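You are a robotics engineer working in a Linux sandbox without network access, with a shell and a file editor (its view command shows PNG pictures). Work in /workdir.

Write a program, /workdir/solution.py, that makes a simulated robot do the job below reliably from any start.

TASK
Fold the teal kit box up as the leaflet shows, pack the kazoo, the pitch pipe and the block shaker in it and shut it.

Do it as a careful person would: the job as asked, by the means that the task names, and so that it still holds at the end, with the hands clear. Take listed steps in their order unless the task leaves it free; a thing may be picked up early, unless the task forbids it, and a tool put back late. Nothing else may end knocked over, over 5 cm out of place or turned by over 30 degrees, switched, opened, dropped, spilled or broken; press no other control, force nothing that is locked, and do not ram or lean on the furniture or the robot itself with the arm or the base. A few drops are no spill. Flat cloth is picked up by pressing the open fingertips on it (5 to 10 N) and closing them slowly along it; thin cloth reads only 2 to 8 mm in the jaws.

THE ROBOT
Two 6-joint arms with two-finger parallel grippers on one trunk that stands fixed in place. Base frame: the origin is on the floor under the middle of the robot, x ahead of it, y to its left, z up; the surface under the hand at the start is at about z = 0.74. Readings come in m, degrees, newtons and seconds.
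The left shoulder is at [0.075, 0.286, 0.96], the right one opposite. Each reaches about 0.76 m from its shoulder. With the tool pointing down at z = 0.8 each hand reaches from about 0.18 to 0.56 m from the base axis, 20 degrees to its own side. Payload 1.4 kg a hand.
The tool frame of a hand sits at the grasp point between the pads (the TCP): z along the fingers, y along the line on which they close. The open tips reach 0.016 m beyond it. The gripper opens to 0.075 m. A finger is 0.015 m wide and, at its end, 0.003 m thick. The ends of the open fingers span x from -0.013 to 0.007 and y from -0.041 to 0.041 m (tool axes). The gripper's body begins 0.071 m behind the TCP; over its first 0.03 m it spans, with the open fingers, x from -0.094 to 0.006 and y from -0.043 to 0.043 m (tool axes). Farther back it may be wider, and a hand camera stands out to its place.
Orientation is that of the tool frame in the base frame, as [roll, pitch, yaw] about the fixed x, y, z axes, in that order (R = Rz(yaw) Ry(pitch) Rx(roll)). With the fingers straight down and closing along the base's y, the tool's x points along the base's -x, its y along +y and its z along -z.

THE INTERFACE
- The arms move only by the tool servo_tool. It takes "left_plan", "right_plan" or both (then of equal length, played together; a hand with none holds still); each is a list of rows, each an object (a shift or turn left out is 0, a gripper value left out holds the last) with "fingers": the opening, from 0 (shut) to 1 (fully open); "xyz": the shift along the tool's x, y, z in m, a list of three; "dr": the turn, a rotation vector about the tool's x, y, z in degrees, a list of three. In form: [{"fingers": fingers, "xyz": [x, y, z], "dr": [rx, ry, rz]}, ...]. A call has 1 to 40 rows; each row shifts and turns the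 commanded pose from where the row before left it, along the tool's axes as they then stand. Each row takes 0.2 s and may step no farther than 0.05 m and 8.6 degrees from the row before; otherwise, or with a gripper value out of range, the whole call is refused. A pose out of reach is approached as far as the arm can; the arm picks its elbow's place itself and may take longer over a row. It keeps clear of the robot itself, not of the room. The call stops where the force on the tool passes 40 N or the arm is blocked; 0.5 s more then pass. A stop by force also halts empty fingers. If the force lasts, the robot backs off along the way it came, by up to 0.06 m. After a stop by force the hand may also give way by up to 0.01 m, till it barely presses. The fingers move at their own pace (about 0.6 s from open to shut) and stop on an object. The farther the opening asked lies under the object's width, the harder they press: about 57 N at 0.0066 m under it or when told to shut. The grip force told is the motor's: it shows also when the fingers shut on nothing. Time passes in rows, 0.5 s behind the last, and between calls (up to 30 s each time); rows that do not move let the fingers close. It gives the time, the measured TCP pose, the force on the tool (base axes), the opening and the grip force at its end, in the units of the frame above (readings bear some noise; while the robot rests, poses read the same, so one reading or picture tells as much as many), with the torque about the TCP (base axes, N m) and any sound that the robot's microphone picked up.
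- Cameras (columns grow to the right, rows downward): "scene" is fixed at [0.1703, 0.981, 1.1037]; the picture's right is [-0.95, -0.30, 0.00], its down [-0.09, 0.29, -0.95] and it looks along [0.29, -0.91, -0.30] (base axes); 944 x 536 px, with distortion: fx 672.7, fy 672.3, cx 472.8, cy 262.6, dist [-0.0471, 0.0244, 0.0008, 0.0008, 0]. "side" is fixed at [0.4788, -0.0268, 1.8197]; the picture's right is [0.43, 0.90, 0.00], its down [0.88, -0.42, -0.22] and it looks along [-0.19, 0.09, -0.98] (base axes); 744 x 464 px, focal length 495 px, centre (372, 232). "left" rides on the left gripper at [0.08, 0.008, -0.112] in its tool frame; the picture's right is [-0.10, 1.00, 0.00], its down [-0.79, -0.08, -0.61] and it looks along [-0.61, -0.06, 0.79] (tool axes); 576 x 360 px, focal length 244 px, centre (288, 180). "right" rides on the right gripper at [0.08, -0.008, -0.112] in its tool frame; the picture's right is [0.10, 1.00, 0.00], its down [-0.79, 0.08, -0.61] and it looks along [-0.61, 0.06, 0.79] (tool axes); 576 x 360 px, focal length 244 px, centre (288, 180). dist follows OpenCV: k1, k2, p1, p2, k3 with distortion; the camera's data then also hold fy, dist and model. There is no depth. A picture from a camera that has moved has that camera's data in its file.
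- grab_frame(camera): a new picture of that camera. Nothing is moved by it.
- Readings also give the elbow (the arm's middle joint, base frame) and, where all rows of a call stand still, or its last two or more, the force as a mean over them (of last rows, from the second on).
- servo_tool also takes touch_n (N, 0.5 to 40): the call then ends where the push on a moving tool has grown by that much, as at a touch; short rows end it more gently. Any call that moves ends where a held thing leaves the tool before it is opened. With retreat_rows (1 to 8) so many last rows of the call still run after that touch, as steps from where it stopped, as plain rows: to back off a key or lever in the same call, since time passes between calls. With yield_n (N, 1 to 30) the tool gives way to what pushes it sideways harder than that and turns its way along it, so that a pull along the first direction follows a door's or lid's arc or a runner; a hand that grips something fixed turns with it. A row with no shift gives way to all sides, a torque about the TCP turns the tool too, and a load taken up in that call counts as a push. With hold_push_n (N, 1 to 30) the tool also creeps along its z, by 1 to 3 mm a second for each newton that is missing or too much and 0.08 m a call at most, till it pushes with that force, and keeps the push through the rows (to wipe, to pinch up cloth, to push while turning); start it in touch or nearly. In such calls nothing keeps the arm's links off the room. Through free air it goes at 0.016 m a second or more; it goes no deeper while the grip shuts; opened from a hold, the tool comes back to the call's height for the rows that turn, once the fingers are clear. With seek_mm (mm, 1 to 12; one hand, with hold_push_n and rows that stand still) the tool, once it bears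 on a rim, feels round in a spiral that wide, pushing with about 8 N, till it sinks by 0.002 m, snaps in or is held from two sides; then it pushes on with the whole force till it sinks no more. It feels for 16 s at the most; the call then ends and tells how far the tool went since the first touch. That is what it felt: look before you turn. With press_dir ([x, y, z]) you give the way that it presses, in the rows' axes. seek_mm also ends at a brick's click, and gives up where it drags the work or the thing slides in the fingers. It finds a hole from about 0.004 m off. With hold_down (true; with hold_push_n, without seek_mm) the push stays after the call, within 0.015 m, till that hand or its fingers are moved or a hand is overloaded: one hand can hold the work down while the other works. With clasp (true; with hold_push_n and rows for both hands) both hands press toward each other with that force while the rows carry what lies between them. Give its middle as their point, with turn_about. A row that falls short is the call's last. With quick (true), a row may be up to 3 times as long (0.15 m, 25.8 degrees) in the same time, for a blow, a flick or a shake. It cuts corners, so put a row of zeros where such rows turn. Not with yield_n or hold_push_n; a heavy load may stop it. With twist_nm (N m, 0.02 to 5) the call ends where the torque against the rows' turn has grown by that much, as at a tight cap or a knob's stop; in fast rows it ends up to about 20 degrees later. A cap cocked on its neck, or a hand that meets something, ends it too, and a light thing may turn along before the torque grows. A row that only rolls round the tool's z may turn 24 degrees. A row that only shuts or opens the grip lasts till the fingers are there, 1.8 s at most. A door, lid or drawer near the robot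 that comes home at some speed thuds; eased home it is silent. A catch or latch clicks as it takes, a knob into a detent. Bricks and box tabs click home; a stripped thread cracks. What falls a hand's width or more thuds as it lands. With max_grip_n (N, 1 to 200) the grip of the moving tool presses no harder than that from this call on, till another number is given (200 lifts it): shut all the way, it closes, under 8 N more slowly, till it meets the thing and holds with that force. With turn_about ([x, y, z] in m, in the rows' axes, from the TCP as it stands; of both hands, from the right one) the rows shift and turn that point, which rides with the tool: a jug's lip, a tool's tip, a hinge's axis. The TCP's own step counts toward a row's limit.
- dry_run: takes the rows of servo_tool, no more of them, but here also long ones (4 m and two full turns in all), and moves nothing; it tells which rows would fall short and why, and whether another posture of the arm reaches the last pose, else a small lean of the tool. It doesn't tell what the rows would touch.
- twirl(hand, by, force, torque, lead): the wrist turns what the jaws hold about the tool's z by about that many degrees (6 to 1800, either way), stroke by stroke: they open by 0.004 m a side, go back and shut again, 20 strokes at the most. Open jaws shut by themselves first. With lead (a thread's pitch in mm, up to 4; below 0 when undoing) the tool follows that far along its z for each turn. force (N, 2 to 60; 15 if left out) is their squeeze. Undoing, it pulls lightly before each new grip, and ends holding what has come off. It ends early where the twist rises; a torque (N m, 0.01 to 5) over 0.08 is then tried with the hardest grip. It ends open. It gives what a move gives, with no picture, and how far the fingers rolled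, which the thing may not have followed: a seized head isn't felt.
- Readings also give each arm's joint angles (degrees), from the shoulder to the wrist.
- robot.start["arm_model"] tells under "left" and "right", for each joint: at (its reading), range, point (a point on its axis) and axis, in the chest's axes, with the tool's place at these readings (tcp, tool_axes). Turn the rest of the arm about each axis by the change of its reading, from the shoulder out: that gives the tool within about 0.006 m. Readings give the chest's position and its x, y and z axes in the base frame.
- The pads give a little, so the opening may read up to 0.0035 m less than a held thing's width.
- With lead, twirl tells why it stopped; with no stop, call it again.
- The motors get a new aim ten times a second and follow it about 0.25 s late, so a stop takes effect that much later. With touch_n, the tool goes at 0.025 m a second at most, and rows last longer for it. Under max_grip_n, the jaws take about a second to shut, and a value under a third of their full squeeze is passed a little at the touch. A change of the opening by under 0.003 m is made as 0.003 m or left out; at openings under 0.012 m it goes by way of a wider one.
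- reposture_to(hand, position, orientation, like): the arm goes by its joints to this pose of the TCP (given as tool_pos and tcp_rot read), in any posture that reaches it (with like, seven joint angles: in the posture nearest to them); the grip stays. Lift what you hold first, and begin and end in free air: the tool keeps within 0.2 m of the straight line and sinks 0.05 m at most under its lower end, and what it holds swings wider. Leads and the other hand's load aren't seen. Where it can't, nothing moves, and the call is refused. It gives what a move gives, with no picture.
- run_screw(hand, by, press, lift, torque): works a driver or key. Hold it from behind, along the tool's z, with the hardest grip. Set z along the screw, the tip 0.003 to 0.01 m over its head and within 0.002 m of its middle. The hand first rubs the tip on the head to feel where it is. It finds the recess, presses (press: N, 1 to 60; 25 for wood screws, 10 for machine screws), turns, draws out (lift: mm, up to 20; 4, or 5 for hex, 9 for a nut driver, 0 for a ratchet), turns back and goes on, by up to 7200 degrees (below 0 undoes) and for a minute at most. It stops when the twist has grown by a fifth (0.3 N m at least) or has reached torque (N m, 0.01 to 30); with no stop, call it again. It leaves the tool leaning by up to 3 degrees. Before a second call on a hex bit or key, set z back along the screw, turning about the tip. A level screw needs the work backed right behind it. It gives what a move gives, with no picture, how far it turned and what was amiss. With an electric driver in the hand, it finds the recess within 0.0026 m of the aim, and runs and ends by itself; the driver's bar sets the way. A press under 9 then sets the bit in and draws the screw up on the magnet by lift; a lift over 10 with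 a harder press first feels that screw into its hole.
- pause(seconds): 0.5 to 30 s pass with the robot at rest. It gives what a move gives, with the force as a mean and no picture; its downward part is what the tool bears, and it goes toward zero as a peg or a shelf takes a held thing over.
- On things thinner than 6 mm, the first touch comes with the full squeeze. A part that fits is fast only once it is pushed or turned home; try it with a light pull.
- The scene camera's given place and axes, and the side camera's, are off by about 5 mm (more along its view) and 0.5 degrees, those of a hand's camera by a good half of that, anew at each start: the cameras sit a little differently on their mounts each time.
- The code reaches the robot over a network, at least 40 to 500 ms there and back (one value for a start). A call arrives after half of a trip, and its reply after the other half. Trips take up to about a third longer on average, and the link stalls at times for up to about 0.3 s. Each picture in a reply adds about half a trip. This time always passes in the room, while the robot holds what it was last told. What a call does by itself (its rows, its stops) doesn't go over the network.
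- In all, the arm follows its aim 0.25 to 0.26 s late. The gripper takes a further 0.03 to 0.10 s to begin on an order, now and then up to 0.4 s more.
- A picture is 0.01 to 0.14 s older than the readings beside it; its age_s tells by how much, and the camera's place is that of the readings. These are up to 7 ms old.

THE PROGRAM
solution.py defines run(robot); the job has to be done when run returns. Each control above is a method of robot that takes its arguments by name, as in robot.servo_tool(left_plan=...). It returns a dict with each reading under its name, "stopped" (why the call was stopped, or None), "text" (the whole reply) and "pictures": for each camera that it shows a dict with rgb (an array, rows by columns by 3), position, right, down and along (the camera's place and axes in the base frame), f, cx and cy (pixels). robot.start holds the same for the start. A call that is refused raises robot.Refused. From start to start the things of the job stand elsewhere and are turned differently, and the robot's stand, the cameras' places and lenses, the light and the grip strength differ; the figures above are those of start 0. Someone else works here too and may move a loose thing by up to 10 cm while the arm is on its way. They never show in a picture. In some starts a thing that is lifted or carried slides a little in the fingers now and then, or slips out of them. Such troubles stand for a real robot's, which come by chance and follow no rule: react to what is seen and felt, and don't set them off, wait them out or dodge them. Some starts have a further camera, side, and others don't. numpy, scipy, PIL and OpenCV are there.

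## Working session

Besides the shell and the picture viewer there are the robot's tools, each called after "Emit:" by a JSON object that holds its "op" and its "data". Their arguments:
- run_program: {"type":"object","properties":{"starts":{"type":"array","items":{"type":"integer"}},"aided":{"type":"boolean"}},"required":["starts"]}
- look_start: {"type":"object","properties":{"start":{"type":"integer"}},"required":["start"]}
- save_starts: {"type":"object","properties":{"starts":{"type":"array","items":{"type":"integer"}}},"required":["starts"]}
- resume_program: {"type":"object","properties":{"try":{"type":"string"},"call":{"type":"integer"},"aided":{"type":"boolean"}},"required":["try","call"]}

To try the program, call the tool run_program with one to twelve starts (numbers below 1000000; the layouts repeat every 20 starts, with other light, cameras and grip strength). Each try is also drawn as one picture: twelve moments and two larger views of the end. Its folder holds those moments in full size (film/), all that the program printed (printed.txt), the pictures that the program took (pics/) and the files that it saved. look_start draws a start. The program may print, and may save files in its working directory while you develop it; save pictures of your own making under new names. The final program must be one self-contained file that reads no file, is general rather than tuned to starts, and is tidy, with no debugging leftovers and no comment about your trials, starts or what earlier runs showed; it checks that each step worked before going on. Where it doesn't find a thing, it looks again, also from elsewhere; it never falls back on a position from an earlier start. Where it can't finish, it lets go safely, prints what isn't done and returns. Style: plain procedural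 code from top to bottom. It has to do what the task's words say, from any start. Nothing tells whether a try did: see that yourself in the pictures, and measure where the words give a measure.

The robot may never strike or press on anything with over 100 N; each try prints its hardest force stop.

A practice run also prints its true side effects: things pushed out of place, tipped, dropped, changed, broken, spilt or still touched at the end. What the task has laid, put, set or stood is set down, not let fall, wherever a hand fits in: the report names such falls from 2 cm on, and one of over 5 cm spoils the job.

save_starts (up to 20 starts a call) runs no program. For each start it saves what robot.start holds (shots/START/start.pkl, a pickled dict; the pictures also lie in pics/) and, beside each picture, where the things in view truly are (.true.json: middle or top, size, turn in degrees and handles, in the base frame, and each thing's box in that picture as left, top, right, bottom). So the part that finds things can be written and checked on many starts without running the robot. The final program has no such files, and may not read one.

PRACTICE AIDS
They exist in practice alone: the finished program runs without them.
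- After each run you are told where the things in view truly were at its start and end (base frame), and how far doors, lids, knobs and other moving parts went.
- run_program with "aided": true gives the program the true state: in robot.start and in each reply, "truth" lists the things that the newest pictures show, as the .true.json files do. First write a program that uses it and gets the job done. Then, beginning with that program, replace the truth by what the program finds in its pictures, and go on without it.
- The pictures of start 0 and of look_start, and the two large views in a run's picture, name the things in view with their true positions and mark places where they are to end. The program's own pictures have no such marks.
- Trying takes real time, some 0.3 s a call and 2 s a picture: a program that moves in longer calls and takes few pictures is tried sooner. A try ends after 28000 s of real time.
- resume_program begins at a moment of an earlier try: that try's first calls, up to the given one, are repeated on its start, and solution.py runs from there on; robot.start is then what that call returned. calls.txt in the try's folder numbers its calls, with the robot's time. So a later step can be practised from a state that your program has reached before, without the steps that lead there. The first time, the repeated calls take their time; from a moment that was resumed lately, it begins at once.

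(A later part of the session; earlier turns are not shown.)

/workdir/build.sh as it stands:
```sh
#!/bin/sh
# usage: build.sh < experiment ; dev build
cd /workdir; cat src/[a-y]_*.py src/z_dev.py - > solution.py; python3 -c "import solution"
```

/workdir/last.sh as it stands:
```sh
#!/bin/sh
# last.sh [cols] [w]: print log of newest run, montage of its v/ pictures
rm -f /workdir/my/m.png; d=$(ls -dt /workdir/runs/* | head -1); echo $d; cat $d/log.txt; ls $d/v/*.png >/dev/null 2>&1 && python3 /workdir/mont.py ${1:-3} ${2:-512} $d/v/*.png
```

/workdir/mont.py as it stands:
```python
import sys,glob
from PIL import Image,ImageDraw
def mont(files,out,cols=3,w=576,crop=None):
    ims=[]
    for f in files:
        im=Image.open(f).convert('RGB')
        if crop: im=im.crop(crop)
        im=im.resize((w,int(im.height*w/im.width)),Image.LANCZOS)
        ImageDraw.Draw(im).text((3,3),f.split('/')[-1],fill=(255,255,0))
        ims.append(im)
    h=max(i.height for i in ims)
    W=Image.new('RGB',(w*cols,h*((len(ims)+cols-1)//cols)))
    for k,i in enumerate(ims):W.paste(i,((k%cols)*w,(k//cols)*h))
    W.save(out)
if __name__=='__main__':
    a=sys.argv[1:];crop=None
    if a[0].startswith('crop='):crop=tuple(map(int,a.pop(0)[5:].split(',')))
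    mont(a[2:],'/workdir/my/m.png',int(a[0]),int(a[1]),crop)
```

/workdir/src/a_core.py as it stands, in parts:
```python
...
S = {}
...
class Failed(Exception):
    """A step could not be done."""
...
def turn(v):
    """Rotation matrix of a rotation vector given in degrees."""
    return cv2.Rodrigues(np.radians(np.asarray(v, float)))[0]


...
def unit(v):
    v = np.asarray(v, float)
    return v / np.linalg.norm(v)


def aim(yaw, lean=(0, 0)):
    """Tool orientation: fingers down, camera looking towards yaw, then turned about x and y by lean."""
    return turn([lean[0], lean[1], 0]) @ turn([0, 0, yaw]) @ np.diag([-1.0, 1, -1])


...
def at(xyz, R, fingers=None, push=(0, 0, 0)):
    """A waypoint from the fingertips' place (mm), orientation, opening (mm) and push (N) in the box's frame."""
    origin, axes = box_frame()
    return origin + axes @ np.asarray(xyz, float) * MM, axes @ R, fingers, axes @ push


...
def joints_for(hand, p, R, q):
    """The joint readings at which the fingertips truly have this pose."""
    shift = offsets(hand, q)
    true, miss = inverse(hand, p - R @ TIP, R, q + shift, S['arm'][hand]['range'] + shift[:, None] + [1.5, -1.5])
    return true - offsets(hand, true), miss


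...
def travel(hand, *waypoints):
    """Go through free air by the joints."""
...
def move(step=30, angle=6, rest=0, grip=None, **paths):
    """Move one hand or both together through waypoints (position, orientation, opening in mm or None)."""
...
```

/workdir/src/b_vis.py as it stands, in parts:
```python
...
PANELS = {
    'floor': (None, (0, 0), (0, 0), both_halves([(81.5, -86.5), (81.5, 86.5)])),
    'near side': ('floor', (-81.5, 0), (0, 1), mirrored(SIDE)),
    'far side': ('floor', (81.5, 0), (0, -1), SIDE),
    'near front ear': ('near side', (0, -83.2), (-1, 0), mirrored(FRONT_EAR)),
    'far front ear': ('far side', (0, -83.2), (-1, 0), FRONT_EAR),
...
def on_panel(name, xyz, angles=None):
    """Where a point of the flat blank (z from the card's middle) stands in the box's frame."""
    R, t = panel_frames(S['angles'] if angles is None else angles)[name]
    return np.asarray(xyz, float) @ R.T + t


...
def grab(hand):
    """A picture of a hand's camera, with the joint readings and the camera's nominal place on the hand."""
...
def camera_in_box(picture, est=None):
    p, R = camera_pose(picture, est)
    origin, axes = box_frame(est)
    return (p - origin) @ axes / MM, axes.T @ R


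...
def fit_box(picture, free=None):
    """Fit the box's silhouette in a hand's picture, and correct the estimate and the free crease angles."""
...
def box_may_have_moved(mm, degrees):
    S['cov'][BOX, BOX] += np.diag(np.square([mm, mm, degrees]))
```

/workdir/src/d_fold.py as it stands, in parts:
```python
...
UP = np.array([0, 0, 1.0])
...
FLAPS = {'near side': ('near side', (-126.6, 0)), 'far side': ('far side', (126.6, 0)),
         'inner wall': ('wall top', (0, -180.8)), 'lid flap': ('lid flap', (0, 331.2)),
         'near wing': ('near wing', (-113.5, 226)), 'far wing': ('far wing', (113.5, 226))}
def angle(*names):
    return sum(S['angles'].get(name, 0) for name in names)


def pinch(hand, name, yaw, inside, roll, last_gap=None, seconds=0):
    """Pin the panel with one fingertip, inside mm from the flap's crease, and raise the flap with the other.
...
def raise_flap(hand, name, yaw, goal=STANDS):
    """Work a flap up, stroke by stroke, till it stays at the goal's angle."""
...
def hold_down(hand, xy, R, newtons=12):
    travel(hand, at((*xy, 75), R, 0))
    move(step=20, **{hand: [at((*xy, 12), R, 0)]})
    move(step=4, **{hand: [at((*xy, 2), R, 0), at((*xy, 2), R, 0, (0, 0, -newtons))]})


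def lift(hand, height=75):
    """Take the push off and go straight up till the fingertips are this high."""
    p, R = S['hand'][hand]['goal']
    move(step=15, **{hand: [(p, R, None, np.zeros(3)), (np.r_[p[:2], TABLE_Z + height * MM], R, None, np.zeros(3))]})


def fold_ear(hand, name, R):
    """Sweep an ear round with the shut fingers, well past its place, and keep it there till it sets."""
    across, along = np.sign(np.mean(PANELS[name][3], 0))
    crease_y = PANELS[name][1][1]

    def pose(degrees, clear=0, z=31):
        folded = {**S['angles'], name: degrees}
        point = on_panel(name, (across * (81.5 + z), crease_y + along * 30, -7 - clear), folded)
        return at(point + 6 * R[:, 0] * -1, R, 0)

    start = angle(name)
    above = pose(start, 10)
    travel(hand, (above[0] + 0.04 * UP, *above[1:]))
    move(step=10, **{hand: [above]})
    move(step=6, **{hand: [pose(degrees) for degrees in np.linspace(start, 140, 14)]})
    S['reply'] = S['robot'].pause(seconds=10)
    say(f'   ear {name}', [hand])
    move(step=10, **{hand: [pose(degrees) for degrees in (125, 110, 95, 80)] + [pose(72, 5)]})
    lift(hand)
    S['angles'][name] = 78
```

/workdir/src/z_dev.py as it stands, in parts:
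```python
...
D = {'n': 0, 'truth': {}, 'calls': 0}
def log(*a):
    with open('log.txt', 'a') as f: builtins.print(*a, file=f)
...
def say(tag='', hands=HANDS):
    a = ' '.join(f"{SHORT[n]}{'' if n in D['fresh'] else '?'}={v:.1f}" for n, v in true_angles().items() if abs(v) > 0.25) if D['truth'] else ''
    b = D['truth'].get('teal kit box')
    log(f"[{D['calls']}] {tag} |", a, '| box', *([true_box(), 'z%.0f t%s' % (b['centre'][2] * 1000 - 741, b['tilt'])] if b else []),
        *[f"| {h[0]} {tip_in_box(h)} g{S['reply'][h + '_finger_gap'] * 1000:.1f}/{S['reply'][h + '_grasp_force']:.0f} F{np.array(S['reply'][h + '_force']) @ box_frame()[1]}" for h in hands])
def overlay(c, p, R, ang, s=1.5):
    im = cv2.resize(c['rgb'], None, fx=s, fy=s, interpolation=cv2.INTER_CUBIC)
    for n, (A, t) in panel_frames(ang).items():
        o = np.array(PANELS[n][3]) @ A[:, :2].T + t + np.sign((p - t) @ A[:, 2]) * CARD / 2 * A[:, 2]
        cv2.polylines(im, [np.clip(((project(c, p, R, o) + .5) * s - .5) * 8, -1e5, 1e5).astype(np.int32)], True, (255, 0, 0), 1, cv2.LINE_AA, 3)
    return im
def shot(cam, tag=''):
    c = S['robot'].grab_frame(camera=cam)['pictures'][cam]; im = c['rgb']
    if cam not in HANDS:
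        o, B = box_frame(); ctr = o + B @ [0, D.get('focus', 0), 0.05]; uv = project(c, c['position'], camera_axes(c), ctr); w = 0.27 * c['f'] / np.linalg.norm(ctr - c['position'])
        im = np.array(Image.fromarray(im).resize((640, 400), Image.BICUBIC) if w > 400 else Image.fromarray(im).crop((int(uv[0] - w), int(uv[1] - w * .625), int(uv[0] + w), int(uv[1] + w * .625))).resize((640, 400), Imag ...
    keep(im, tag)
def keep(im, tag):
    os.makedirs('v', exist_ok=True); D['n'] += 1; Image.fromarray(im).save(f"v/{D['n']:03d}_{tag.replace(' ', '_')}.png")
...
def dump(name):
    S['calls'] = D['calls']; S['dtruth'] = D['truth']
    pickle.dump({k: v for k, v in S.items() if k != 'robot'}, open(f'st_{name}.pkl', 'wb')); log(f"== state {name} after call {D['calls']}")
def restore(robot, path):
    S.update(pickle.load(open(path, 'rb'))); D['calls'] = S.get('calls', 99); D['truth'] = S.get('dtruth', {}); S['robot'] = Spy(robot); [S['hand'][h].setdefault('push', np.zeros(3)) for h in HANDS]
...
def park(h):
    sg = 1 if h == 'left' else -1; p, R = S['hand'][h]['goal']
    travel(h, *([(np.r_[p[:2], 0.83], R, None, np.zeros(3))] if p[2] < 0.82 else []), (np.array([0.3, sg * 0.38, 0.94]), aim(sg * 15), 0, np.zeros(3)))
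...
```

Emit:
{"op": "resume_program", "data": {"try": "020_start13", "call": 105, "aided": true}}

```text
start 13: the program ran to its end; ended at 299 s after 27 calls; force stops 0; side effects: wb box is still touched; picture: runs/021_start13/film.png
truly, at the start (base frame, m): teal kit box middle [0.365, 0.103, 0.741], turned -3.0 degrees; kazoo middle [0.323, -0.196, 0.753], turned 91.0 degrees; teal kit box inside top [0.365, 0.104, 0.743], turned -3.0 degrees; pitch pipe middle [0.555, -0.205, 0.749], turned 166.0 degrees; block shaker middle [0.412, -0.341, 0.755], turned -123.0 degrees; teal kit box left side middle [0.261, 0.108, 0.741], turned to 0.0 degrees (shut 90.0, open 0.0); teal kit box front wall middle [0.359, -0.007, 0.741], turned to -0.0 degrees (shut 90.0, open 0.0); teal kit box left front ear middle [0.255, -0.003, 0.741], turned to -0.0 degrees (shut 90.0, open 0.0); teal kit box wall top middle [0.357, -0.032, 0.741], turned to -0.0 degrees (shut 90.0, open 0.0); teal kit box inner wall middle [0.356, -0.058, 0.741], turned to 0.0 degrees (shut 90.0, open 0.0); teal kit box back wall middle [0.371, 0.212, 0.741], turned to -0.0 degrees (shut 90.0, open 0.0); teal kit box right side middle [0.469, 0.097, 0.741], turned to 0.0 degrees (shut 90.0, open 0.0); teal kit box left back ear middle [0.267, 0.217, 0.741], turned to 0.0 degrees (shut 90.0, open 0.0); teal kit box right front ear middle [0.462, -0.015, 0.741], turned to -0.0 degrees (shut 90.0, open 0.0); teal kit box right back ear middle [0.475, 0.205, 0.741], turned to 0.0 degrees (shut 90.0, open 0.0); leaflet middle [0.61, 0.089, 0.873], turned -91.0 degrees
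truly, at the end (base frame, m): teal kit box middle [0.37, 0.104, 0.741], turned -2.0 degrees; kazoo middle [0.323, -0.196, 0.753], turned 91.0 degrees; teal kit box inside top [0.37, 0.106, 0.743], turned -2.0 degrees; pitch pipe middle [0.555, -0.205, 0.749], turned 166.0 degrees; block shaker middle [0.412, -0.341, 0.755], turned -123.0 degrees; teal kit box back wall middle [0.373, 0.214, 0.741], turned to 0.0 degrees (shut 90.0, open 0.0); teal kit box left front ear middle [0.282, -0.005, 0.764], turned to 1.1 degrees (shut 90.0, open 0.0); teal kit box left back ear middle [0.287, 0.215, 0.763], turned to -1.1 degrees (shut 90.0, open 0.0); teal kit box right back ear middle [0.459, 0.211, 0.764], turned to -0.2 degrees (shut 90.0, open 0.0); teal kit box front wall middle [0.367, -0.005, 0.742], turned to 0.2 degrees (shut 90.0, open 0.0); teal kit box wall top middle [0.366, -0.031, 0.742], turned to 0.7 degrees (shut 90.0, open 0.0); teal kit box left side middle [0.284, 0.107, 0.764], turned to 79.2 degrees (shut 90.0, open 0.0); teal kit box right side middle [0.456, 0.102, 0.764], turned to 79.9 degrees (shut 90.0, open 0.0); teal kit box inner wall middle [0.366, -0.056, 0.742], turned to 0.7 degrees (shut 90.0, open 0.0); teal kit box lid middle [0.376, 0.318, 0.741], turned to -0.0 degrees (shut 90.0, open 0.0); teal kit box right front ear middle [0.453, -0.01, 0.764], turned to -0.2 degrees (shut 90.0, open 0.0)
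truly, parts that move: teal kit box left side turns from 90 (shut) to 0 (open) degrees: 0 at the start, 0 to 135.7 on the way, 79.2 at the end; teal kit box front wall turns from 90 (shut) to 0 (open) degrees: -0 at the start, -6.2 to 0.2 on the way, 0.2 at the end; teal kit box left front ear turns from 90 (shut) to 0 (open) degrees: -0 at the start, -2.7 to 14.8 on the way, 1.1 at the end; teal kit box wall top turns from 90 (shut) to 0 (open) degrees: -0 at the start, -0 to 1.8 on the way, 0.7 at the end; teal kit box inner wall turns from 90 (shut) to 0 (open) degrees: 0 at the start, 0 to 3.1 on the way, 0.7 at the end; teal kit box back wall turns from 90 (shut) to 0 (open) degrees: -0 at the start, -0 to 1.4 on the way, 0 at the end; teal kit box right side turns from 90 (shut) to 0 (open) degrees: 0 at the start, 0 to 138 on the way, 79.9 at the end; teal kit box left back ear turns from 90 (shut) to 0 (open) degrees: 0 at the start, -2.7 to 0 on the way, -1.1 at the end
```

```bash
cd /workdir && ./last.sh 3 576
```

```text
/workdir/runs/021_start13
== state held after call 108
fit 163 (176, array([-2.6, -2.8,  0.3, -0.1, -0.2, -0. ])) [366.2  95.4  -3.8]
[115] down | nS=79.7 nFE=4.6 fS=79.9 nBE=-1.1 | box [366. 103.  -3.] z0 t0 | r [-103.3 -121.9   12. ] g0.0/40 F[ 1.2  2.  -0.2]
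[117] d0 cmd [ -91.3 -123.2   13.7] | nS=86.0 nFE=7.6 fS=79.9 nBE=-1.1 | box [366. 103.  -3.] z0 t0 | r [ -95.4 -124.4   13.3] g0.0/39 F[-4.  -4.9  2.3]
[118] d10 cmd [ -84.4 -123.8   15.2] | nS=91.6 nFE=10.0 fS=79.9 nBE=-1.1 | box [366. 103.  -3.] z0 t0 | r [ -89.8 -125.    14.5] g0.0/39 F[-3.  -2.2  1.5]
[119] d20 cmd [ -77.6 -123.2   16.7] | nS=95.1 nFE=12.8 fS=79.9 nBE=-1.1 | box [366. 103.  -3.] z0 t0 | r [ -85.4 -125.5   14.9] g0.0/40 F[-2.7 -1.9  0.6]
[121] d35 cmd [ -67.7 -120.    18.9] | nS=100.5 FW=-1.0 nFE=14.3 IW=0.6 fS=79.9 nBE=-1.1 | box [366. 103.  -3.] z1 t0 | r [ -80.5 -125.9   15.7] g0.0/40 F[-3.5 -2.4  0.6]
[122] d50 cmd [ -59.  -114.3   20.8] | nS=106.0 FW=-2.8 nFE=14.3 WT=0.6 IW=1.6 BW=0.6 fS=79.9 nBE=-1.1 | box [367. 103.  -3.] z1 t1 | r [ -76.5 -126.3   16.1] g0.0/40 F[-6.2 -3.9  0.7]
[124] d70 cmd [ -50.1 -103.5   22.7] | nS=111.7 FW=-4.7 nFE=14.6 WT=1.1 IW=2.5 BW=1.1 fS=79.9 nBE=-1.1 | box [367. 103.  -3.] z2 t1 | r [ -72.5 -126.7   16.7] g0.0/40 F[-5.  -5.7  1.2]
[125] d90 cmd [-45.4 -90.2  23.7] | nS=115.0 FW=-5.9 nFE=14.8 WT=1.5 IW=3.1 BW=1.3 fS=79.9 nBE=-1.1 | box [367. 103.  -3.] z2 t1 | r [ -72.5 -125.4   17.2] g0.0/39 F[-4.8 -7.2  1.8]
[127] d110 cmd [-45.4 -76.1  23.7] | nS=119.5 FW=-6.2 nFE=12.6 WT=1.8 IW=3.0 BW=1.4 fS=79.9 nBE=-1.1 | box [367. 103.  -3.] z3 t1 | r [ -71.2 -118.7   18.2] g0.0/39 F[-5.  -7.3  2.4]
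[128] d130 cmd [-50.2 -62.9  22.7] | nS=115.5 FW=-2.1 nFE=6.4 WT=0.9 IW=1.0 BW=0.5 fS=79.9 nBE=-1.1 | box [368. 104.  -2.] z1 t0 | r [-74.7 -99.8  19.5] g0.0/40 F[-4.  -7.2  1.2]
[129] held | nS=115.4 FW=-2.0 nFE=6.2 WT=0.9 IW=1.0 BW=0.4 fS=79.9 nBE=-1.1 | box [369. 105.  -2.] z1 t0 | r [-73.9 -99.   19.3] g0.0/39 F[-3.3 -7.2  1.6]
[132] end | nS=79.2 nFE=1.1 WT=0.7 IW=0.7 fS=79.9 nBE=-1.1 | box [370. 104.  -2.] z0 t0 | l [-3.6 72.4  2.1] g0.0/0 F[-0.6  1.2 16.8] | r [ -51.1 -102.    74. ] g0.0/40 F[ 0.8 -0.2 -1. ]
```

View /workdir/my/m.png

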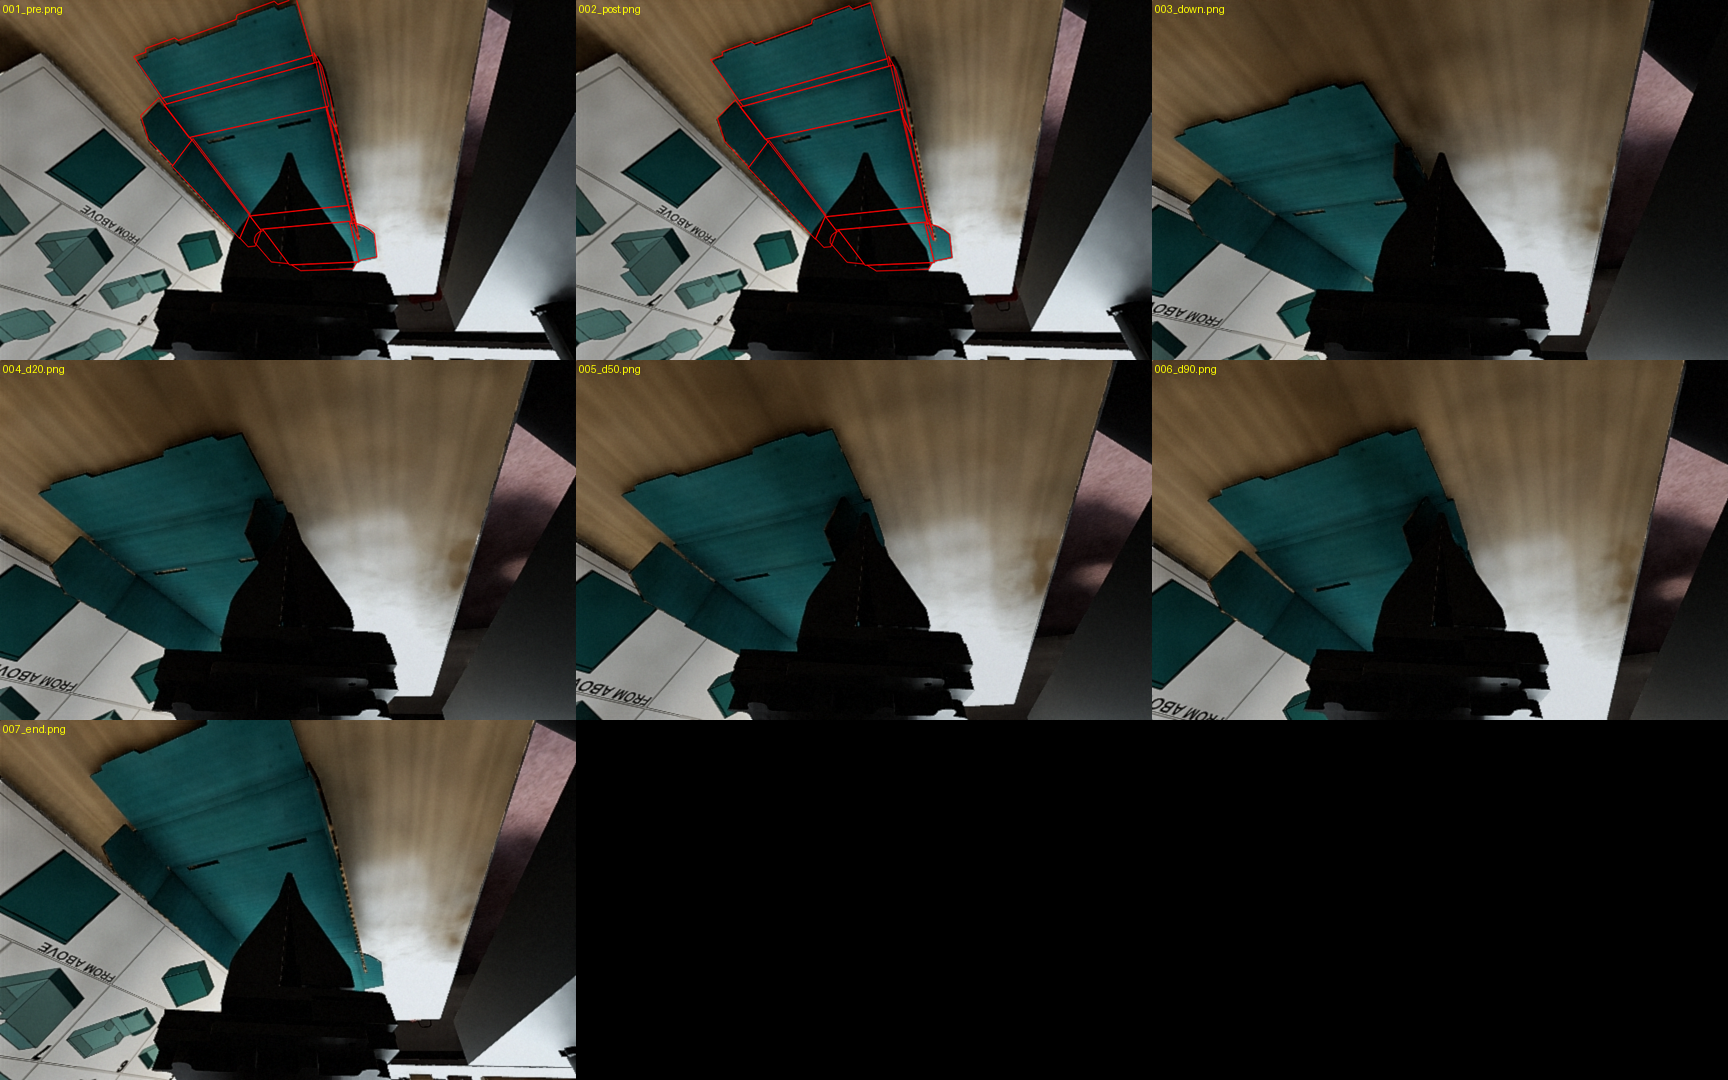

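```bash
cd /workdir && python3 - <<'E'
s=open('src/d_fold.py').read()
i=s.index('def fold_ear')
s=s[:i]+'''def within_reach(hand, waypoints, R):
    """The orientation R, leant towards the arm's base as little as lets it reach all the waypoints' places."""
    places = [waypoint[0] for waypoint in waypoints]
    out = unit([*(np.mean(places, 0) - S['arm'][hand]['point'][0])[:2], 0])
    for lean in range(0, 70, 4):
        spare = turn(np.cross(out, UP) * (lean - 5)) @ R
        if all(joints_for(hand, p, spare, S['hand'][hand]['q'])[1] < 0.0005 for p in places):
            return turn(np.cross(out, UP) * lean) @ R
    raise Failed(f'the {hand} hand cannot reach {places[0].round(3).tolist()}')


def fold_ear(hand, name, yaw):
    """Sweep an ear round with the shut fingers, well past its place, and keep it there till it sets."""
    across, along = np.sign(np.mean(PANELS[name][3], 0))
    radius = np.ptp(np.array(PANELS[name][3])[:, 1]) - 19

    def spot(degrees, clear=0, above=0):
        point = (across * (81.5 + 18), PANELS[name][1][1] + along * radius, -8 - clear)
        return at(on_panel(name, point, {**S['angles'], name: degrees}) + above * UP, aim(yaw), 0)

    start = angle(name)
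    R = within_reach(hand, [spot(start, 22, 50), spot(90), spot(140)], spot(0)[1])
    log('   lean', np.degrees(np.arccos(-R[2, 2])))

    def pose(*where):
        return spot(*where)[0], R, 0, np.zeros(3)

    travel(hand, pose(start, 22, 50))
    move(step=10, **{hand: [pose(start, 22)]})
    say('   down', [hand])
    for part in np.array_split(np.linspace(start, 145, 15), 5):
        move(step=6, **{hand: [pose(degrees) for degrees in part]})
        say(f'   at {part[-1]:.0f}', [hand])
    S['reply'] = S['robot'].pause(seconds=12)
    say(f'   ear {name}', [hand]); shot(hand, name)
    move(step=10, **{hand: [pose(degrees) for degrees in (125, 110, 95, 80)] + [pose(72, 5)]})
    lift(hand)
    S['angles'][name] = 78
'''
open('src/d_fold.py','w').write(s)
E
cat > exp.py <<'E'
def exp(robot):
    restore(robot, '/workdir/runs/020_start13/st_sides.pkl')
    hold_down('left', (0, 120), aim(-10, (-15, 0)))
    for name, yaw in (('near front ear', -45), ('far front ear', -60)):
        fold_ear('right', name, yaw); say(name)
    dump('fears'); lift('left')
    travel('left', at((-20, 160, 110), aim(45), 0))
    travel('right', at((0, -120, 90), aim(0, (20, 0)), 0))
    hold_down('right', (0, -120), aim(0, (20, 0)))
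    for name, yaw in (('near back ear', 50), ('far back ear', 65)):
        fold_ear('left', name, yaw); say(name)
    lift('right'); park('right'); shot('scene', 'ears'); dump('ears')
E
./build.sh < exp.py
```

```text
(no output)
```

Emit:
{"op": "resume_program", "data": {"try": "020_start13", "call": 105, "aided": true}}

```text
start 13: the program ran to its end; ended at 413 s after 56 calls; force stops 0; side effects: none; picture: runs/022_start13/film.png
truly, at the start (base frame, m): teal kit box middle [0.365, 0.103, 0.741], turned -3.0 degrees; kazoo middle [0.323, -0.196, 0.753], turned 91.0 degrees; teal kit box inside top [0.365, 0.104, 0.743], turned -3.0 degrees; pitch pipe middle [0.555, -0.205, 0.749], turned 166.0 degrees; block shaker middle [0.412, -0.341, 0.755], turned -123.0 degrees; teal kit box left side middle [0.261, 0.108, 0.741], turned to 0.0 degrees (shut 90.0, open 0.0); teal kit box front wall middle [0.359, -0.007, 0.741], turned to -0.0 degrees (shut 90.0, open 0.0); teal kit box left front ear middle [0.255, -0.003, 0.741], turned to -0.0 degrees (shut 90.0, open 0.0); teal kit box wall top middle [0.357, -0.032, 0.741], turned to -0.0 degrees (shut 90.0, open 0.0); teal kit box inner wall middle [0.356, -0.058, 0.741], turned to 0.0 degrees (shut 90.0, open 0.0); teal kit box back wall middle [0.371, 0.212, 0.741], turned to -0.0 degrees (shut 90.0, open 0.0); teal kit box right side middle [0.469, 0.097, 0.741], turned to 0.0 degrees (shut 90.0, open 0.0); teal kit box left back ear middle [0.267, 0.217, 0.741], turned to 0.0 degrees (shut 90.0, open 0.0); teal kit box right front ear middle [0.462, -0.015, 0.741], turned to -0.0 degrees (shut 90.0, open 0.0); teal kit box right back ear middle [0.475, 0.205, 0.741],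 turned to 0.0 degrees (shut 90.0, open 0.0); leaflet middle [0.61, 0.089, 0.873], turned -91.0 degrees
truly, at the end (base frame, m): teal kit box middle [0.366, 0.103, 0.742], turned -3.0 degrees; kazoo middle [0.323, -0.196, 0.753], turned 91.0 degrees; teal kit box inside top [0.366, 0.104, 0.743], turned -3.0 degrees; pitch pipe middle [0.555, -0.205, 0.749], turned 166.0 degrees; block shaker middle [0.412, -0.341, 0.755], turned -123.0 degrees; teal kit box right back ear middle [0.432, 0.187, 0.768], turned to 79.9 degrees (shut 90.0, open 0.0); teal kit box back wall middle [0.372, 0.212, 0.742], turned to -0.1 degrees (shut 90.0, open 0.0); teal kit box right side middle [0.452, 0.098, 0.764], turned to 78.9 degrees (shut 90.0, open 0.0); teal kit box left back ear middle [0.307, 0.192, 0.77], turned to 83.2 degrees (shut 90.0, open 0.0); teal kit box right lid wing middle [0.473, 0.313, 0.742], turned to 0.0 degrees (shut 90.0, open 0.0); teal kit box lid middle [0.378, 0.316, 0.741], turned to 0.1 degrees (shut 90.0, open 0.0); teal kit box left side middle [0.278, 0.108, 0.763], turned to 73.0 degrees (shut 90.0, open 0.0); teal kit box right front ear middle [0.419, 0.011, 0.769], turned to 78.6 degrees (shut 90.0, open 0.0); leaflet middle [0.61, 0.089, 0.873], turned -91.0 degrees; teal kit box left lid wing middle [0.284, 0.324, 0.742], turned to 0.0 degrees (shut 90.0, open 0.0); teal kit box lid flap middle [0.384, 0.415, 0.742], turned to 0.0 degrees (shut 90.0, open 0.0)
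truly, parts that move: teal kit box left side turns from 90 (shut) to 0 (open) degrees: 0 at the start, 0 to 88.3 on the way, 73 at the end; teal kit box front wall turns from 90 (shut) to 0 (open) degrees: -0 at the start, -0 to 2.5 on the way, 0 at the end; teal kit box left front ear turns from 90 (shut) to 0 (open) degrees: -0 at the start, -1.1 to 134.7 on the way, 80 at the end; teal kit box wall top turns from 90 (shut) to 0 (open) degrees: -0 at the start, -0 to 0.2 on the way, 0.2 at the end; teal kit box inner wall turns from 90 (shut) to 0 (open) degrees: 0 at the start, 0 to 0 on the way, -0 at the end; teal kit box back wall turns from 90 (shut) to 0 (open) degrees: -0 at the start, -1.6 to 2.5 on the way, -0.1 at the end; teal kit box right side turns from 90 (shut) to 0 (open) degrees: 0 at the start, 0 to 91.8 on the way, 78.9 at the end; teal kit box left back ear turns from 90 (shut) to 0 (open) degrees: 0 at the start, -1.1 to 139.8 on the way, 83.2 at the end
```

```bash
cd /workdir && ./last.sh 3 512
```

```text
/workdir/runs/022_start13
   lean 0.0
[110]    down | nS=79.1 nFE=-1.1 fS?=79.9 nBE=-1.1 | box [366. 103.  -3.] z0 t0 | r [-117.5 -120.8   12.1] g0.0/39 F[ 0.2 -0.1  1.7]
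[111]    at 21 | nS=82.5 nFE=20.5 fS?=79.9 nBE=-1.1 | box [366. 103.  -3.] z1 t0 | r [ -83.7 -123.4   19.5] g0.0/40 F[-2.9 -1.4  0.4]
[112]    at 52 | nS=84.0 nFE=37.3 fS?=79.9 nBE=-1.1 | box [366. 103.  -3.] z1 t0 | r [ -66.2 -116.9   23.6] g0.0/40 F[-3.8 -4.   0.3]
[113]    at 83 | nS=85.1 nFE=65.3 fS?=79.9 nBE=-1.1 | box [366. 103.  -3.] z1 t0 | r [ -55.5 -101.7   25.5] g0.0/40 F[-2.4 -2.8  0.2]
[114]    at 114 | nS=84.7 nFE=106.1 fS?=79.9 nBE=-1.1 | box [366. 103.  -3.] z0 t0 | r [-52.9 -78.4  25.2] g0.0/40 F[-2.8 -5.2  1. ]
[115]    at 145 | nS=74.3 nFE=134.7 fS?=79.9 nBE=-1.1 | box [366. 103.  -3.] z0 t0 | r [-58.9 -60.   25.2] g0.0/39 F[-1.3 -3.2  1.3]
[116]    ear near front ear | nS=74.3 nFE=134.7 fS?=79.9 nBE=-1.1 | box [366. 103.  -3.] z0 t0 | r [-59.  -60.   25.2] g0.0/39 F[-0.8 -3.3  0.5]
[119] near front ear | nS=74.3 nFE=80.1 fS?=79.9 nBE=-1.1 | box [366. 103.  -3.] z0 t0 | l [ -2.5 123.4   0.4] g0.0/0 F[ 2.3 -0.2 13.7] | r [ -54.2 -108.2   74.9] g0.0/40 F[-0.4  0.2 -1.2]
   lean 0.0
[121]    down | nS?=74.3 nFE?=80.1 fS=79.9 nBE=-1.1 | box [366. 103.  -3.] z0 t0 | r [ 113.9 -122.5   14. ] g0.0/39 F[ 0.7 -0.4  1.9]
[122]    at 21 | nS?=74.3 nFE?=80.1 BW=0.9 fS=86.3 nBE=-1.1 fFE=14.5 | box [366. 103.  -3.] z2 t1 | r [  83.1 -119.8   20.8] g0.0/39 F[ 3.7  2.1 -1.5]
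[123]    at 52 | nS?=74.3 nFE=80.1 BW=1.6 fS=88.8 nBE=-1.1 fFE=40.6 | box [366. 103.  -3.] z3 t2 | r [  65.  -111.3   23.3] g0.0/39 F[ 3.8  2.1 -1. ]
[124]    at 83 | nS?=74.3 nFE=80.1 BW=2.5 fS=85.7 nBE=-1.1 fFE=69.1 | box [366. 103.  -3.] z4 t3 | r [ 53.1 -97.   28.4] g0.0/40 F[ 0.6 -0.8 -0.3]
[125]    at 114 | nS?=74.3 nFE=80.1 BW=2.2 fS=85.9 nBE=-1.1 fFE=102.8 | box [366. 103.  -3.] z4 t2 | r [ 49.8 -79.2  27.1] g0.0/38 F[-3.2 -4.7  0.1]
[126]    at 145 | nS?=74.3 nFE=80.1 BW=0.6 fS=82.4 nBE=-1.1 fFE=133.5 | box [366. 103.  -3.] z1 t1 | r [ 57.  -62.1  24.7] g0.0/39 F[-4.2 -5.5  0.4]
[127]    ear far front ear | nS?=74.3 nFE=80.1 BW=0.4 fS=81.5 nBE=-1.1 fFE=132.9 | box [366. 103.  -3.] z1 t0 | r [ 57.  -62.   24.7] g0.0/40 F[-2.8 -4.   0.5]
[130] far front ear | nS?=74.3 nFE=80.1 fS=79.6 nBE=-1.1 fFE=78.7 | box [366. 103.  -3.] z0 t0 | l [ -2.6 123.3   0.4] g0.0/0 F[ 0.6 -1.4 12.2] | r [  52.7 -109.8   74.4] g0.0/40 F[ 1.8  1.6 -1.6]
== state fears after call 130
   lean 0.0
[138]    down | nS=74.3 nFE=80.1 fS=79.6 nBE=-1.1 fFE=78.6 | box [366. 103.  -3.] z1 t0 | l [-116.6  116.5   12.2] g0.0/0 F[0.3 0.3 2. ]
[139]    at 21 | nS=83.7 nFE=80.1 fS=79.6 nBE=16.5 fFE=78.6 | box [366. 103.  -3.] z1 t0 | l [-88.8 118.4  19.2] g0.0/0 F[-4.2 -0.4  1.9]
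[140]    at 52 | nS=85.5 nFE=80.1 fS=79.6 nBE=32.7 fFE=78.6 | box [366. 103.  -3.] z1 t0 | l [-75.1 113.3  22.6] g0.0/0 F[-3.3  1.5  0.4]
[141]    at 83 | nS=88.1 FW=0.6 nFE=80.1 BW=-0.9 fS?=79.6 nBE=62.3 fFE=78.6 | box [366. 103.  -3.] z1 t1 | l [-63.7 104.   24.9] g0.0/0 F[-4.6  2.8  0.9]
[142]    at 114 | nS=88.3 FW=0.5 nFE=80.1 BW=-0.9 fS?=79.6 nBE=113.9 fFE=78.6 | box [366. 103.  -3.] z1 t1 | l [-61.6  86.7  25.1] g0.0/0 F[-2.5  3.6  0.3]
[143]    at 145 | nS=73.0 nFE=80.1 fS=79.6 nBE=139.8 fFE=78.6 | box [366. 103.  -3.] z1 t0 | l [-59.3  67.3  22.6] g0.0/0 F[ 3.7  0.6 -1.3]
[144]    ear near back ear | nS=73.0 nFE=80.1 fS=79.6 nBE=139.8 fFE=78.6 | box [366. 103.  -3.] z1 t0 | l [-59.4  67.3  22.6] g0.0/0 F[2.4 0.8 0.5]
[147] near back ear | nS=73.0 nFE=80.1 fS=79.6 nBE=83.3 fFE=78.6 | box [366. 103.  -3.] z1 t0 | l [-58.2 110.   75.3] g0.0/0 F[ 1.1  0.2 -2.3] | r [  -1.9 -124.3   -1.1] g0.0/39 F[ 0.7  0.4 14.9]
   lean 1.2074182697257333e-06
[149]    down | nS=73.0 nFE=80.1 fS=79.6 nBE?=83.3 fFE=78.6 | box [366. 103.  -3.] z1 t0 | l [113.4 118.4  13.5] g0.0/0 F[-0.1 -0.   0.5]
[150]    at 21 | nS?=73.0 nFE=80.1 BW=-0.5 fS=89.8 nBE=83.2 fFE=78.6 fBE=11.5 | box [366. 103.  -3.] z1 t0 | l [ 88.  118.1  19.1] g0.0/0 F[ 5.  -0.9 -1.9]
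[151]    at 52 | nS?=73.0 FW=1.2 nFE=80.1 BW=-1.3 fS=91.8 nBE=83.2 fFE=78.7 fBE=35.9 L=-0.5 | box [366. 103.  -3.] z2 t1 | l [ 74.2 112.4  22.3] g0.0/0 F[ 4.5  0.3 -1.6]
[152]    at 83 | nS?=73.0 FW=2.0 nFE=80.1 BW=-1.3 fS=90.9 nBE=83.2 fFE=78.7 fBE=68.0 L=-0.5 | box [366. 103.  -3.] z4 t2 | l [ 64.  100.2  25.1] g0.0/0 F[ 5.6  1.  -1.4]
[153]    at 114 | nS?=73.0 FW=2.5 nFE=80.0 BW=-1.6 fS=91.1 nBE=83.2 fFE=78.6 fBE=109.8 L=-0.7 | box [366. 103.  -3.] z4 t3 | l [60.7 85.4 26.6] g0.0/0 F[-2.9  1.7 -0.4]
[154]    at 145 | nS=73.0 nFE=80.0 fS=83.9 nBE=83.2 fFE=78.6 fBE=135.2 L?=-0.7 | box [366. 103.  -3.] z1 t0 | l [60.9 69.6 24.3] g0.0/0 F[-4.8  3.5  1. ]
[155]    ear far back ear | nS=73.0 nFE=80.0 fS=83.1 nBE=83.2 fFE=78.6 fBE=134.9 L?=-0.7 | box [366. 103.  -3.] z1 t0 | l [61.2 69.4 24.6] g0.0/0 F[-3.2  1.6  1.3]
[158] far back ear | nS?=73.0 nFE=80.0 fS=78.9 nBE=83.2 fFE=78.6 fBE=79.9 | box [366. 103.  -3.] z1 t0 | l [ 59.2 109.1  73.2] g0.0/0 F[-1.5  0.8 -1.8] | r [  -2.  -124.3   -1.1] g0.0/39 F[ 1.2  0.4 15.1]
== state ears after call 161
```

```bash
cd /workdir && python3 - <<'E'
s=open('src/d_fold.py').read()
s=s.replace("'inner wall': ('wall top', (0, -180.8)),","'inner wall': ('wall top', (-10, -180.8)), 'wall top': ('front wall', (-10, -138.4)),")
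s=s.replace('''    say('   down', [hand])
    for part in np.array_split(np.linspace(start, 145, 15), 5):
        move(step=6, **{hand: [pose(degrees) for degrees in part]})
        say(f'   at {part[-1]:.0f}', [hand])
''','''    move(step=6, **{hand: [pose(degrees) for degrees in np.linspace(start, 145, 15)]})
''')
s=s.replace("; shot(hand, name)","")
open('src/d_fold.py','w').write(s)
E
cat > exp.py <<'E'
def exp(robot):
    restore(robot, '/workdir/runs/022_start13/st_ears.pkl'); D['focus'] = -0.08
    travel('left', at((-10, -60, 100), aim(0), 70))
    c = grab('left'); box_may_have_moved(2, .5); log(fit_box(c, {n: 6 for n in S['angles']}), S['angles']); keep(overlay(c, *camera_in_box(c), S['angles']), 'ears')
    travel('left', at((-10, -140, 80), aim(0), 70))
    raise_flap('left', 'inner wall', 0, 70); log(S['angles'])
    c = grab('left'); keep(overlay(c, *camera_in_box(c), S['angles']), 'iw'); dump('iw')
    for k in range(2):
        pinch('left', 'wall top', 0, 18, 32, seconds=5); S['angles']['front wall'] = 20
        c = grab('left'); box_may_have_moved(2, .5); log(fit_box(c, {'front wall': 15, 'wall top': 5, 'inner wall': 5}), S['angles']); keep(overlay(c, *camera_in_box(c), S['angles']), 'fw'); say('fw', []); dump(f'fw{k}')
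    shot('scene', 'fw')
E
./build.sh < exp.py
```

```text
(no output)
```

Emit:
{"op": "resume_program", "data": {"try": "022_start13", "call": 161, "aided": true}}

```text
start 13: the program ran to its end; ended at 584 s after 75 calls; force stops 0; side effects: none; picture: runs/023_start13/film.png
truly, at the start (base frame, m): teal kit box middle [0.365, 0.103, 0.741], turned -3.0 degrees; kazoo middle [0.323, -0.196, 0.753], turned 91.0 degrees; teal kit box inside top [0.365, 0.104, 0.743], turned -3.0 degrees; pitch pipe middle [0.555, -0.205, 0.749], turned 166.0 degrees; block shaker middle [0.412, -0.341, 0.755], turned -123.0 degrees; teal kit box left side middle [0.261, 0.108, 0.741], turned to 0.0 degrees (shut 90.0, open 0.0); teal kit box front wall middle [0.359, -0.007, 0.741], turned to -0.0 degrees (shut 90.0, open 0.0); teal kit box left front ear middle [0.255, -0.003, 0.741], turned to -0.0 degrees (shut 90.0, open 0.0); teal kit box wall top middle [0.357, -0.032, 0.741], turned to -0.0 degrees (shut 90.0, open 0.0); teal kit box inner wall middle [0.356, -0.058, 0.741], turned to 0.0 degrees (shut 90.0, open 0.0); teal kit box back wall middle [0.371, 0.212, 0.741], turned to -0.0 degrees (shut 90.0, open 0.0); teal kit box right side middle [0.469, 0.097, 0.741], turned to 0.0 degrees (shut 90.0, open 0.0); teal kit box left back ear middle [0.267, 0.217, 0.741], turned to 0.0 degrees (shut 90.0, open 0.0); teal kit box right front ear middle [0.462, -0.015, 0.741], turned to -0.0 degrees (shut 90.0, open 0.0); teal kit box right back ear middle [0.475, 0.205, 0.741], turned to 0.0 degrees (shut 90.0, open 0.0); leaflet middle [0.61, 0.089, 0.873], turned -91.0 degrees
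truly, at the end (base frame, m): teal kit box middle [0.372, 0.093, 0.742], turned -6.0 degrees; kazoo middle [0.323, -0.196, 0.753], turned 91.0 degrees; teal kit box inside top [0.372, 0.095, 0.743], turned -6.0 degrees; pitch pipe middle [0.555, -0.205, 0.749], turned 166.0 degrees; block shaker middle [0.412, -0.341, 0.755], turned -123.0 degrees; teal kit box inner wall middle [0.36, -0.021, 0.792], turned to 9.9 degrees (shut 90.0, open 0.0); teal kit box wall top middle [0.359, -0.03, 0.768], turned to 71.9 degrees (shut 90.0, open 0.0); teal kit box front wall middle [0.361, -0.012, 0.753], turned to 31.1 degrees (shut 90.0, open 0.0); teal kit box left front ear middle [0.302, 0.012, 0.771], turned to 80.1 degrees (shut 90.0, open 0.0); teal kit box right front ear middle [0.421, -0.001, 0.769], turned to 78.6 degrees (shut 90.0, open 0.0); teal kit box left side middle [0.285, 0.103, 0.763], turned to 73.0 degrees (shut 90.0, open 0.0); teal kit box right side middle [0.458, 0.084, 0.764], turned to 78.0 degrees (shut 90.0, open 0.0); teal kit box left back ear middle [0.318, 0.186, 0.77], turned to 82.9 degrees (shut 90.0, open 0.0); teal kit box right back ear middle [0.443, 0.174, 0.769], turned to 79.5 degrees (shut 90.0, open 0.0); teal kit box back wall middle [0.384, 0.202, 0.742], turned to -0.0 degrees (shut 90.0, open 0.0); leaflet middle [0.61, 0.089, 0.873], turned -91.0 degrees
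truly, parts that move: teal kit box left side turns from 90 (shut) to 0 (open) degrees: 0 at the start, 0 to 88.3 on the way, 73 at the end; teal kit box front wall turns from 90 (shut) to 0 (open) degrees: -0 at the start, -0.1 to 59.2 on the way, 31.1 at the end; teal kit box left front ear turns from 90 (shut) to 0 (open) degrees: -0 at the start, -1.1 to 134.7 on the way, 80.1 at the end; teal kit box wall top turns from 90 (shut) to 0 (open) degrees: -0 at the start, -0 to 124.2 on the way, 71.9 at the end; teal kit box inner wall turns from 90 (shut) to 0 (open) degrees: 0 at the start, 0 to 23.6 on the way, 9.9 at the end; teal kit box back wall turns from 90 (shut) to 0 (open) degrees: -0 at the start, -1.6 to 2.5 on the way, -0 at the end; teal kit box right side turns from 90 (shut) to 0 (open) degrees: 0 at the start, 0 to 91.8 on the way, 78 at the end; teal kit box left back ear turns from 90 (shut) to 0 (open) degrees: 0 at the start, -1.1 to 139.8 on the way, 82.9 at the end
```

```bash
cd /workdir && ./last.sh 3 576
```

```text
/workdir/runs/023_start13
138 {'near side': np.float64(77.64371599933531), 'far side': np.float64(78.49382753845902), 'near front ear': np.float64(78.0), 'far front ear': np.float64(81.0539416060337), 'near back ear': np.float64(78.0), 'far back ear': np.float64(79.62722311571679)}
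[165] inner wall seen 0.6 n98/100 | nS=73.0 nFE=80.0 fS=78.9 nBE=83.2 fFE=78.6 fBE=79.9 | box [366. 103.  -3.] z1 t0
[171]    closed roll -2.5 a 19.3/18 s 0.1 | nS=73.0 nFE=80.0 fS=78.9 nBE=83.2 fFE=78.6 fBE=79.8 | box [366. 101.  -3.] z1 t0 | l [ -13.2 -146.2   -1.6] g68.5/8 F[ 1.8 -2.3 26.5]
[173]    r32 gNone roll 27.4 a 10.7/18 s 2.2 | nS=73.0 nFE=80.0 WT=24.9 IW=16.4 fS=85.1 nBE=83.2 fFE=98.7 fBE=79.8 | box [369. 101.  -5.] z1 t0 | l [ -15.3 -139.4    8.6] g57.0/0 F[-5.6 -6.  28.9]
[175] inner wall seen 12.3 n57/68 | nS=73.0 nFE=79.9 WT=8.9 IW=3.1 fS=80.3 nBE=83.2 fFE=78.7 fBE=79.8 | box [372. 103.  -6.] z1 t0
[181]    closed roll -2.5 a 20.5/20 s 9.9 | nS=73.0 nFE=79.9 WT=8.9 IW=3.1 fS=80.2 nBE=83.1 fFE=78.6 fBE=79.8 | box [371. 101.  -6.] z1 t0 | l [ -13.9 -144.7   -2. ] g68.5/8 F[ 0.7 -0.8 26.9]
[183]    r32 gNone roll 27.7 a 9.7/20 s 6.0 | nS=73.0 nFE=79.9 WT=29.3 IW=16.4 fS=88.1 nBE=83.1 fFE=81.6 fBE=79.7 | box [372. 102.  -6.] z1 t0 | l [ -20.  -137.7    8.3] g55.4/0 F[-5.1 -6.7 28.1]
[185] inner wall seen 16.5 n57/65 | nS=73.0 nFE=79.9 WT=11.8 IW=3.6 fS=80.3 nBE=83.1 fFE=77.8 fBE=79.7 | box [373. 103.  -6.] z1 t0
[191]    closed roll -2.2 a 24.6/21 s 12.5 | nS=73.0 nFE=79.9 WT=11.8 IW=3.6 fS=80.2 nBE=83.1 fFE=77.8 fBE=79.7 | box [373. 101.  -6.] z1 t0 | l [ -16.4 -143.7   -2. ] g72.0/5 F[ 2.9 -5.9 27.2]
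[193]    r32 gNone roll 29.6 a 16.0/21 s 13.5 | nS=73.0 nFE=79.8 WT=41.8 IW=20.3 fS=80.2 nBE=83.0 fFE=77.8 fBE=79.6 | box [373. 102.  -6.] z1 t0 | l [ -17.4 -133.9    9.6] g56.3/9 F[-0.7 -3.  27.1]
[195] inner wall seen 28.4 n59/70 | nS=73.0 nFE=79.8 WT=19.6 IW=6.4 fS=79.9 nBE=83.0 fFE=73.0 fBE=79.6 | box [373. 102.  -6.] z1 t0
[201]    closed roll -2.5 a 25.2/25 s 21.0 | nS=73.0 nFE=79.8 WT=19.6 IW=6.4 fS=79.9 nBE=83.0 fFE=73.0 fBE=79.6 | box [373. 100.  -6.] z1 t0 | l [ -13.2 -140.6   -2.4] g69.4/8 F[-1.1 -0.6 27.1]
[203]    r32 gNone roll 29.2 a 21.1/25 s 23.2 | nS=73.0 nFE=79.8 WT=56.3 IW=23.4 fS=79.9 nBE=83.0 fFE=73.0 fBE=79.6 | box [373. 100.  -6.] z1 t0 | l [ -14.2 -128.5    9.4] g51.8/0 F[ 1.2 -3.  27.8]
[205] inner wall seen 41.4 n52/56 | nS=73.0 nFE=79.8 WT=29.5 IW=9.6 fS=79.8 nBE=83.0 fFE=71.6 fBE=79.6 | box [373. 100.  -6.] z1 t0
[212]    r29 g22.09500000000001 roll 27.6 a 43.8/31 s 24.5 | nS=73.0 nFE=83.8 WT=124.2 IW=16.9 fS=80.1 nBE=83.0 fFE=83.7 fBE=79.6 | box [373.  98.  -6.] z1 t0 | l [ -16.7 -106.5    0.9] g21.8/0 F[ 0.  -1.4 27.2]
[214] inner wall seen 70.0 n0/60 | nS=73.0 nFE=80.1 WT=71.5 IW=9.8 fS=80.1 nBE=83.0 fFE=77.8 fBE=79.6 | box [373.  98.  -6.] z1 t0
{'near side': np.float64(77.64371599933531), 'far side': np.float64(78.49382753845902), 'near front ear': np.float64(78.0), 'far front ear': np.float64(81.0539416060337), 'near back ear': np.float64(78.0), 'far back ear': np.float64(79.62722311571679), 'wall top': 35.0, 'inner wall': 35.0}
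== state iw after call 215
[221]    closed roll -2.3 a 24.1/18 s 7.3 | nS=73.0 nFE=80.1 WT=71.5 IW=9.8 fS=80.1 nBE=83.0 fFE=77.8 fBE=79.6 | box [373.  97.  -6.] z0 t0 | l [ -17.5 -101.9   -2.4] g72.6/5 F[ 1.7 -2.1 25.8]
[223]    r32 gNone roll 29.3 a 14.9/18 s 0.6 | nS=73.0 FW=32.6 nFE=80.0 WT=84.1 IW=10.7 fS=80.1 nBE=82.9 fFE=77.8 fBE=79.6 | box [372.  95.  -6.] z0 t0 | l [-17.4 -95.1  12.4] g59.2/0 F[-0.5 -3.2 28.2]
86 {'near side': np.float64(77.64371599933531), 'far side': np.float64(78.49382753845902), 'near front ear': np.float64(78.0), 'far front ear': np.float64(81.0539416060337), 'near back ear': np.float64(78.0), 'far back ear': np.float64(79.62722311571679), 'wall top': np.float64(38.521885787738405), 'inner wall': np.float64(39.36087737890859), 'front wall': np.float64(22.092459306649843)}
[225] fw | nS=73.0 FW=13.4 nFE=80.0 WT=71.7 IW=10.7 fS=80.1 nBE=82.9 fFE=77.8 fBE=79.6 | box [372.  95.  -6.] z1 t0
== state fw0 after call 225
[231]    closed roll -2.5 a 21.6/18 s 18.5 | nS=73.0 FW=13.4 nFE=80.0 WT=71.7 IW=10.7 fS=80.1 nBE=82.9 fFE=77.8 fBE=79.6 | box [372.  93.  -6.] z0 t0 | l [-15.1 -98.6  -2.3] g66.9/5 F[ 2.4 -3.8 27. ]
[233]    r32 gNone roll 30.0 a 16.9/18 s 19.1 | nS=73.0 FW=59.2 nFE=85.3 WT=78.0 IW=9.9 fS=78.0 nBE=82.9 fFE=80.8 fBE=79.5 | box [372.  93.  -6.] z0 t0 | l [-14.7 -90.6  11.2] g52.8/9 F[ 0.7 -3.5 26.1]
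60 {'near side': np.float64(77.64371599933531), 'far side': np.float64(78.49382753845902), 'near front ear': np.float64(78.0), 'far front ear': np.float64(81.0539416060337), 'near back ear': np.float64(78.0), 'far back ear': np.float64(79.62722311571679), 'wall top': np.float64(36.43189819189263), 'inner wall': np.float64(35.97727803785696), 'front wall': np.float64(41.199650489314806)}
[235] fw | nS=73.0 FW=31.1 nFE=80.1 WT=71.9 IW=9.9 fS=78.0 nBE=82.9 fFE=78.6 fBE=79.5 | box [372.  93.  -6.] z1 t0
== state fw1 after call 235
```

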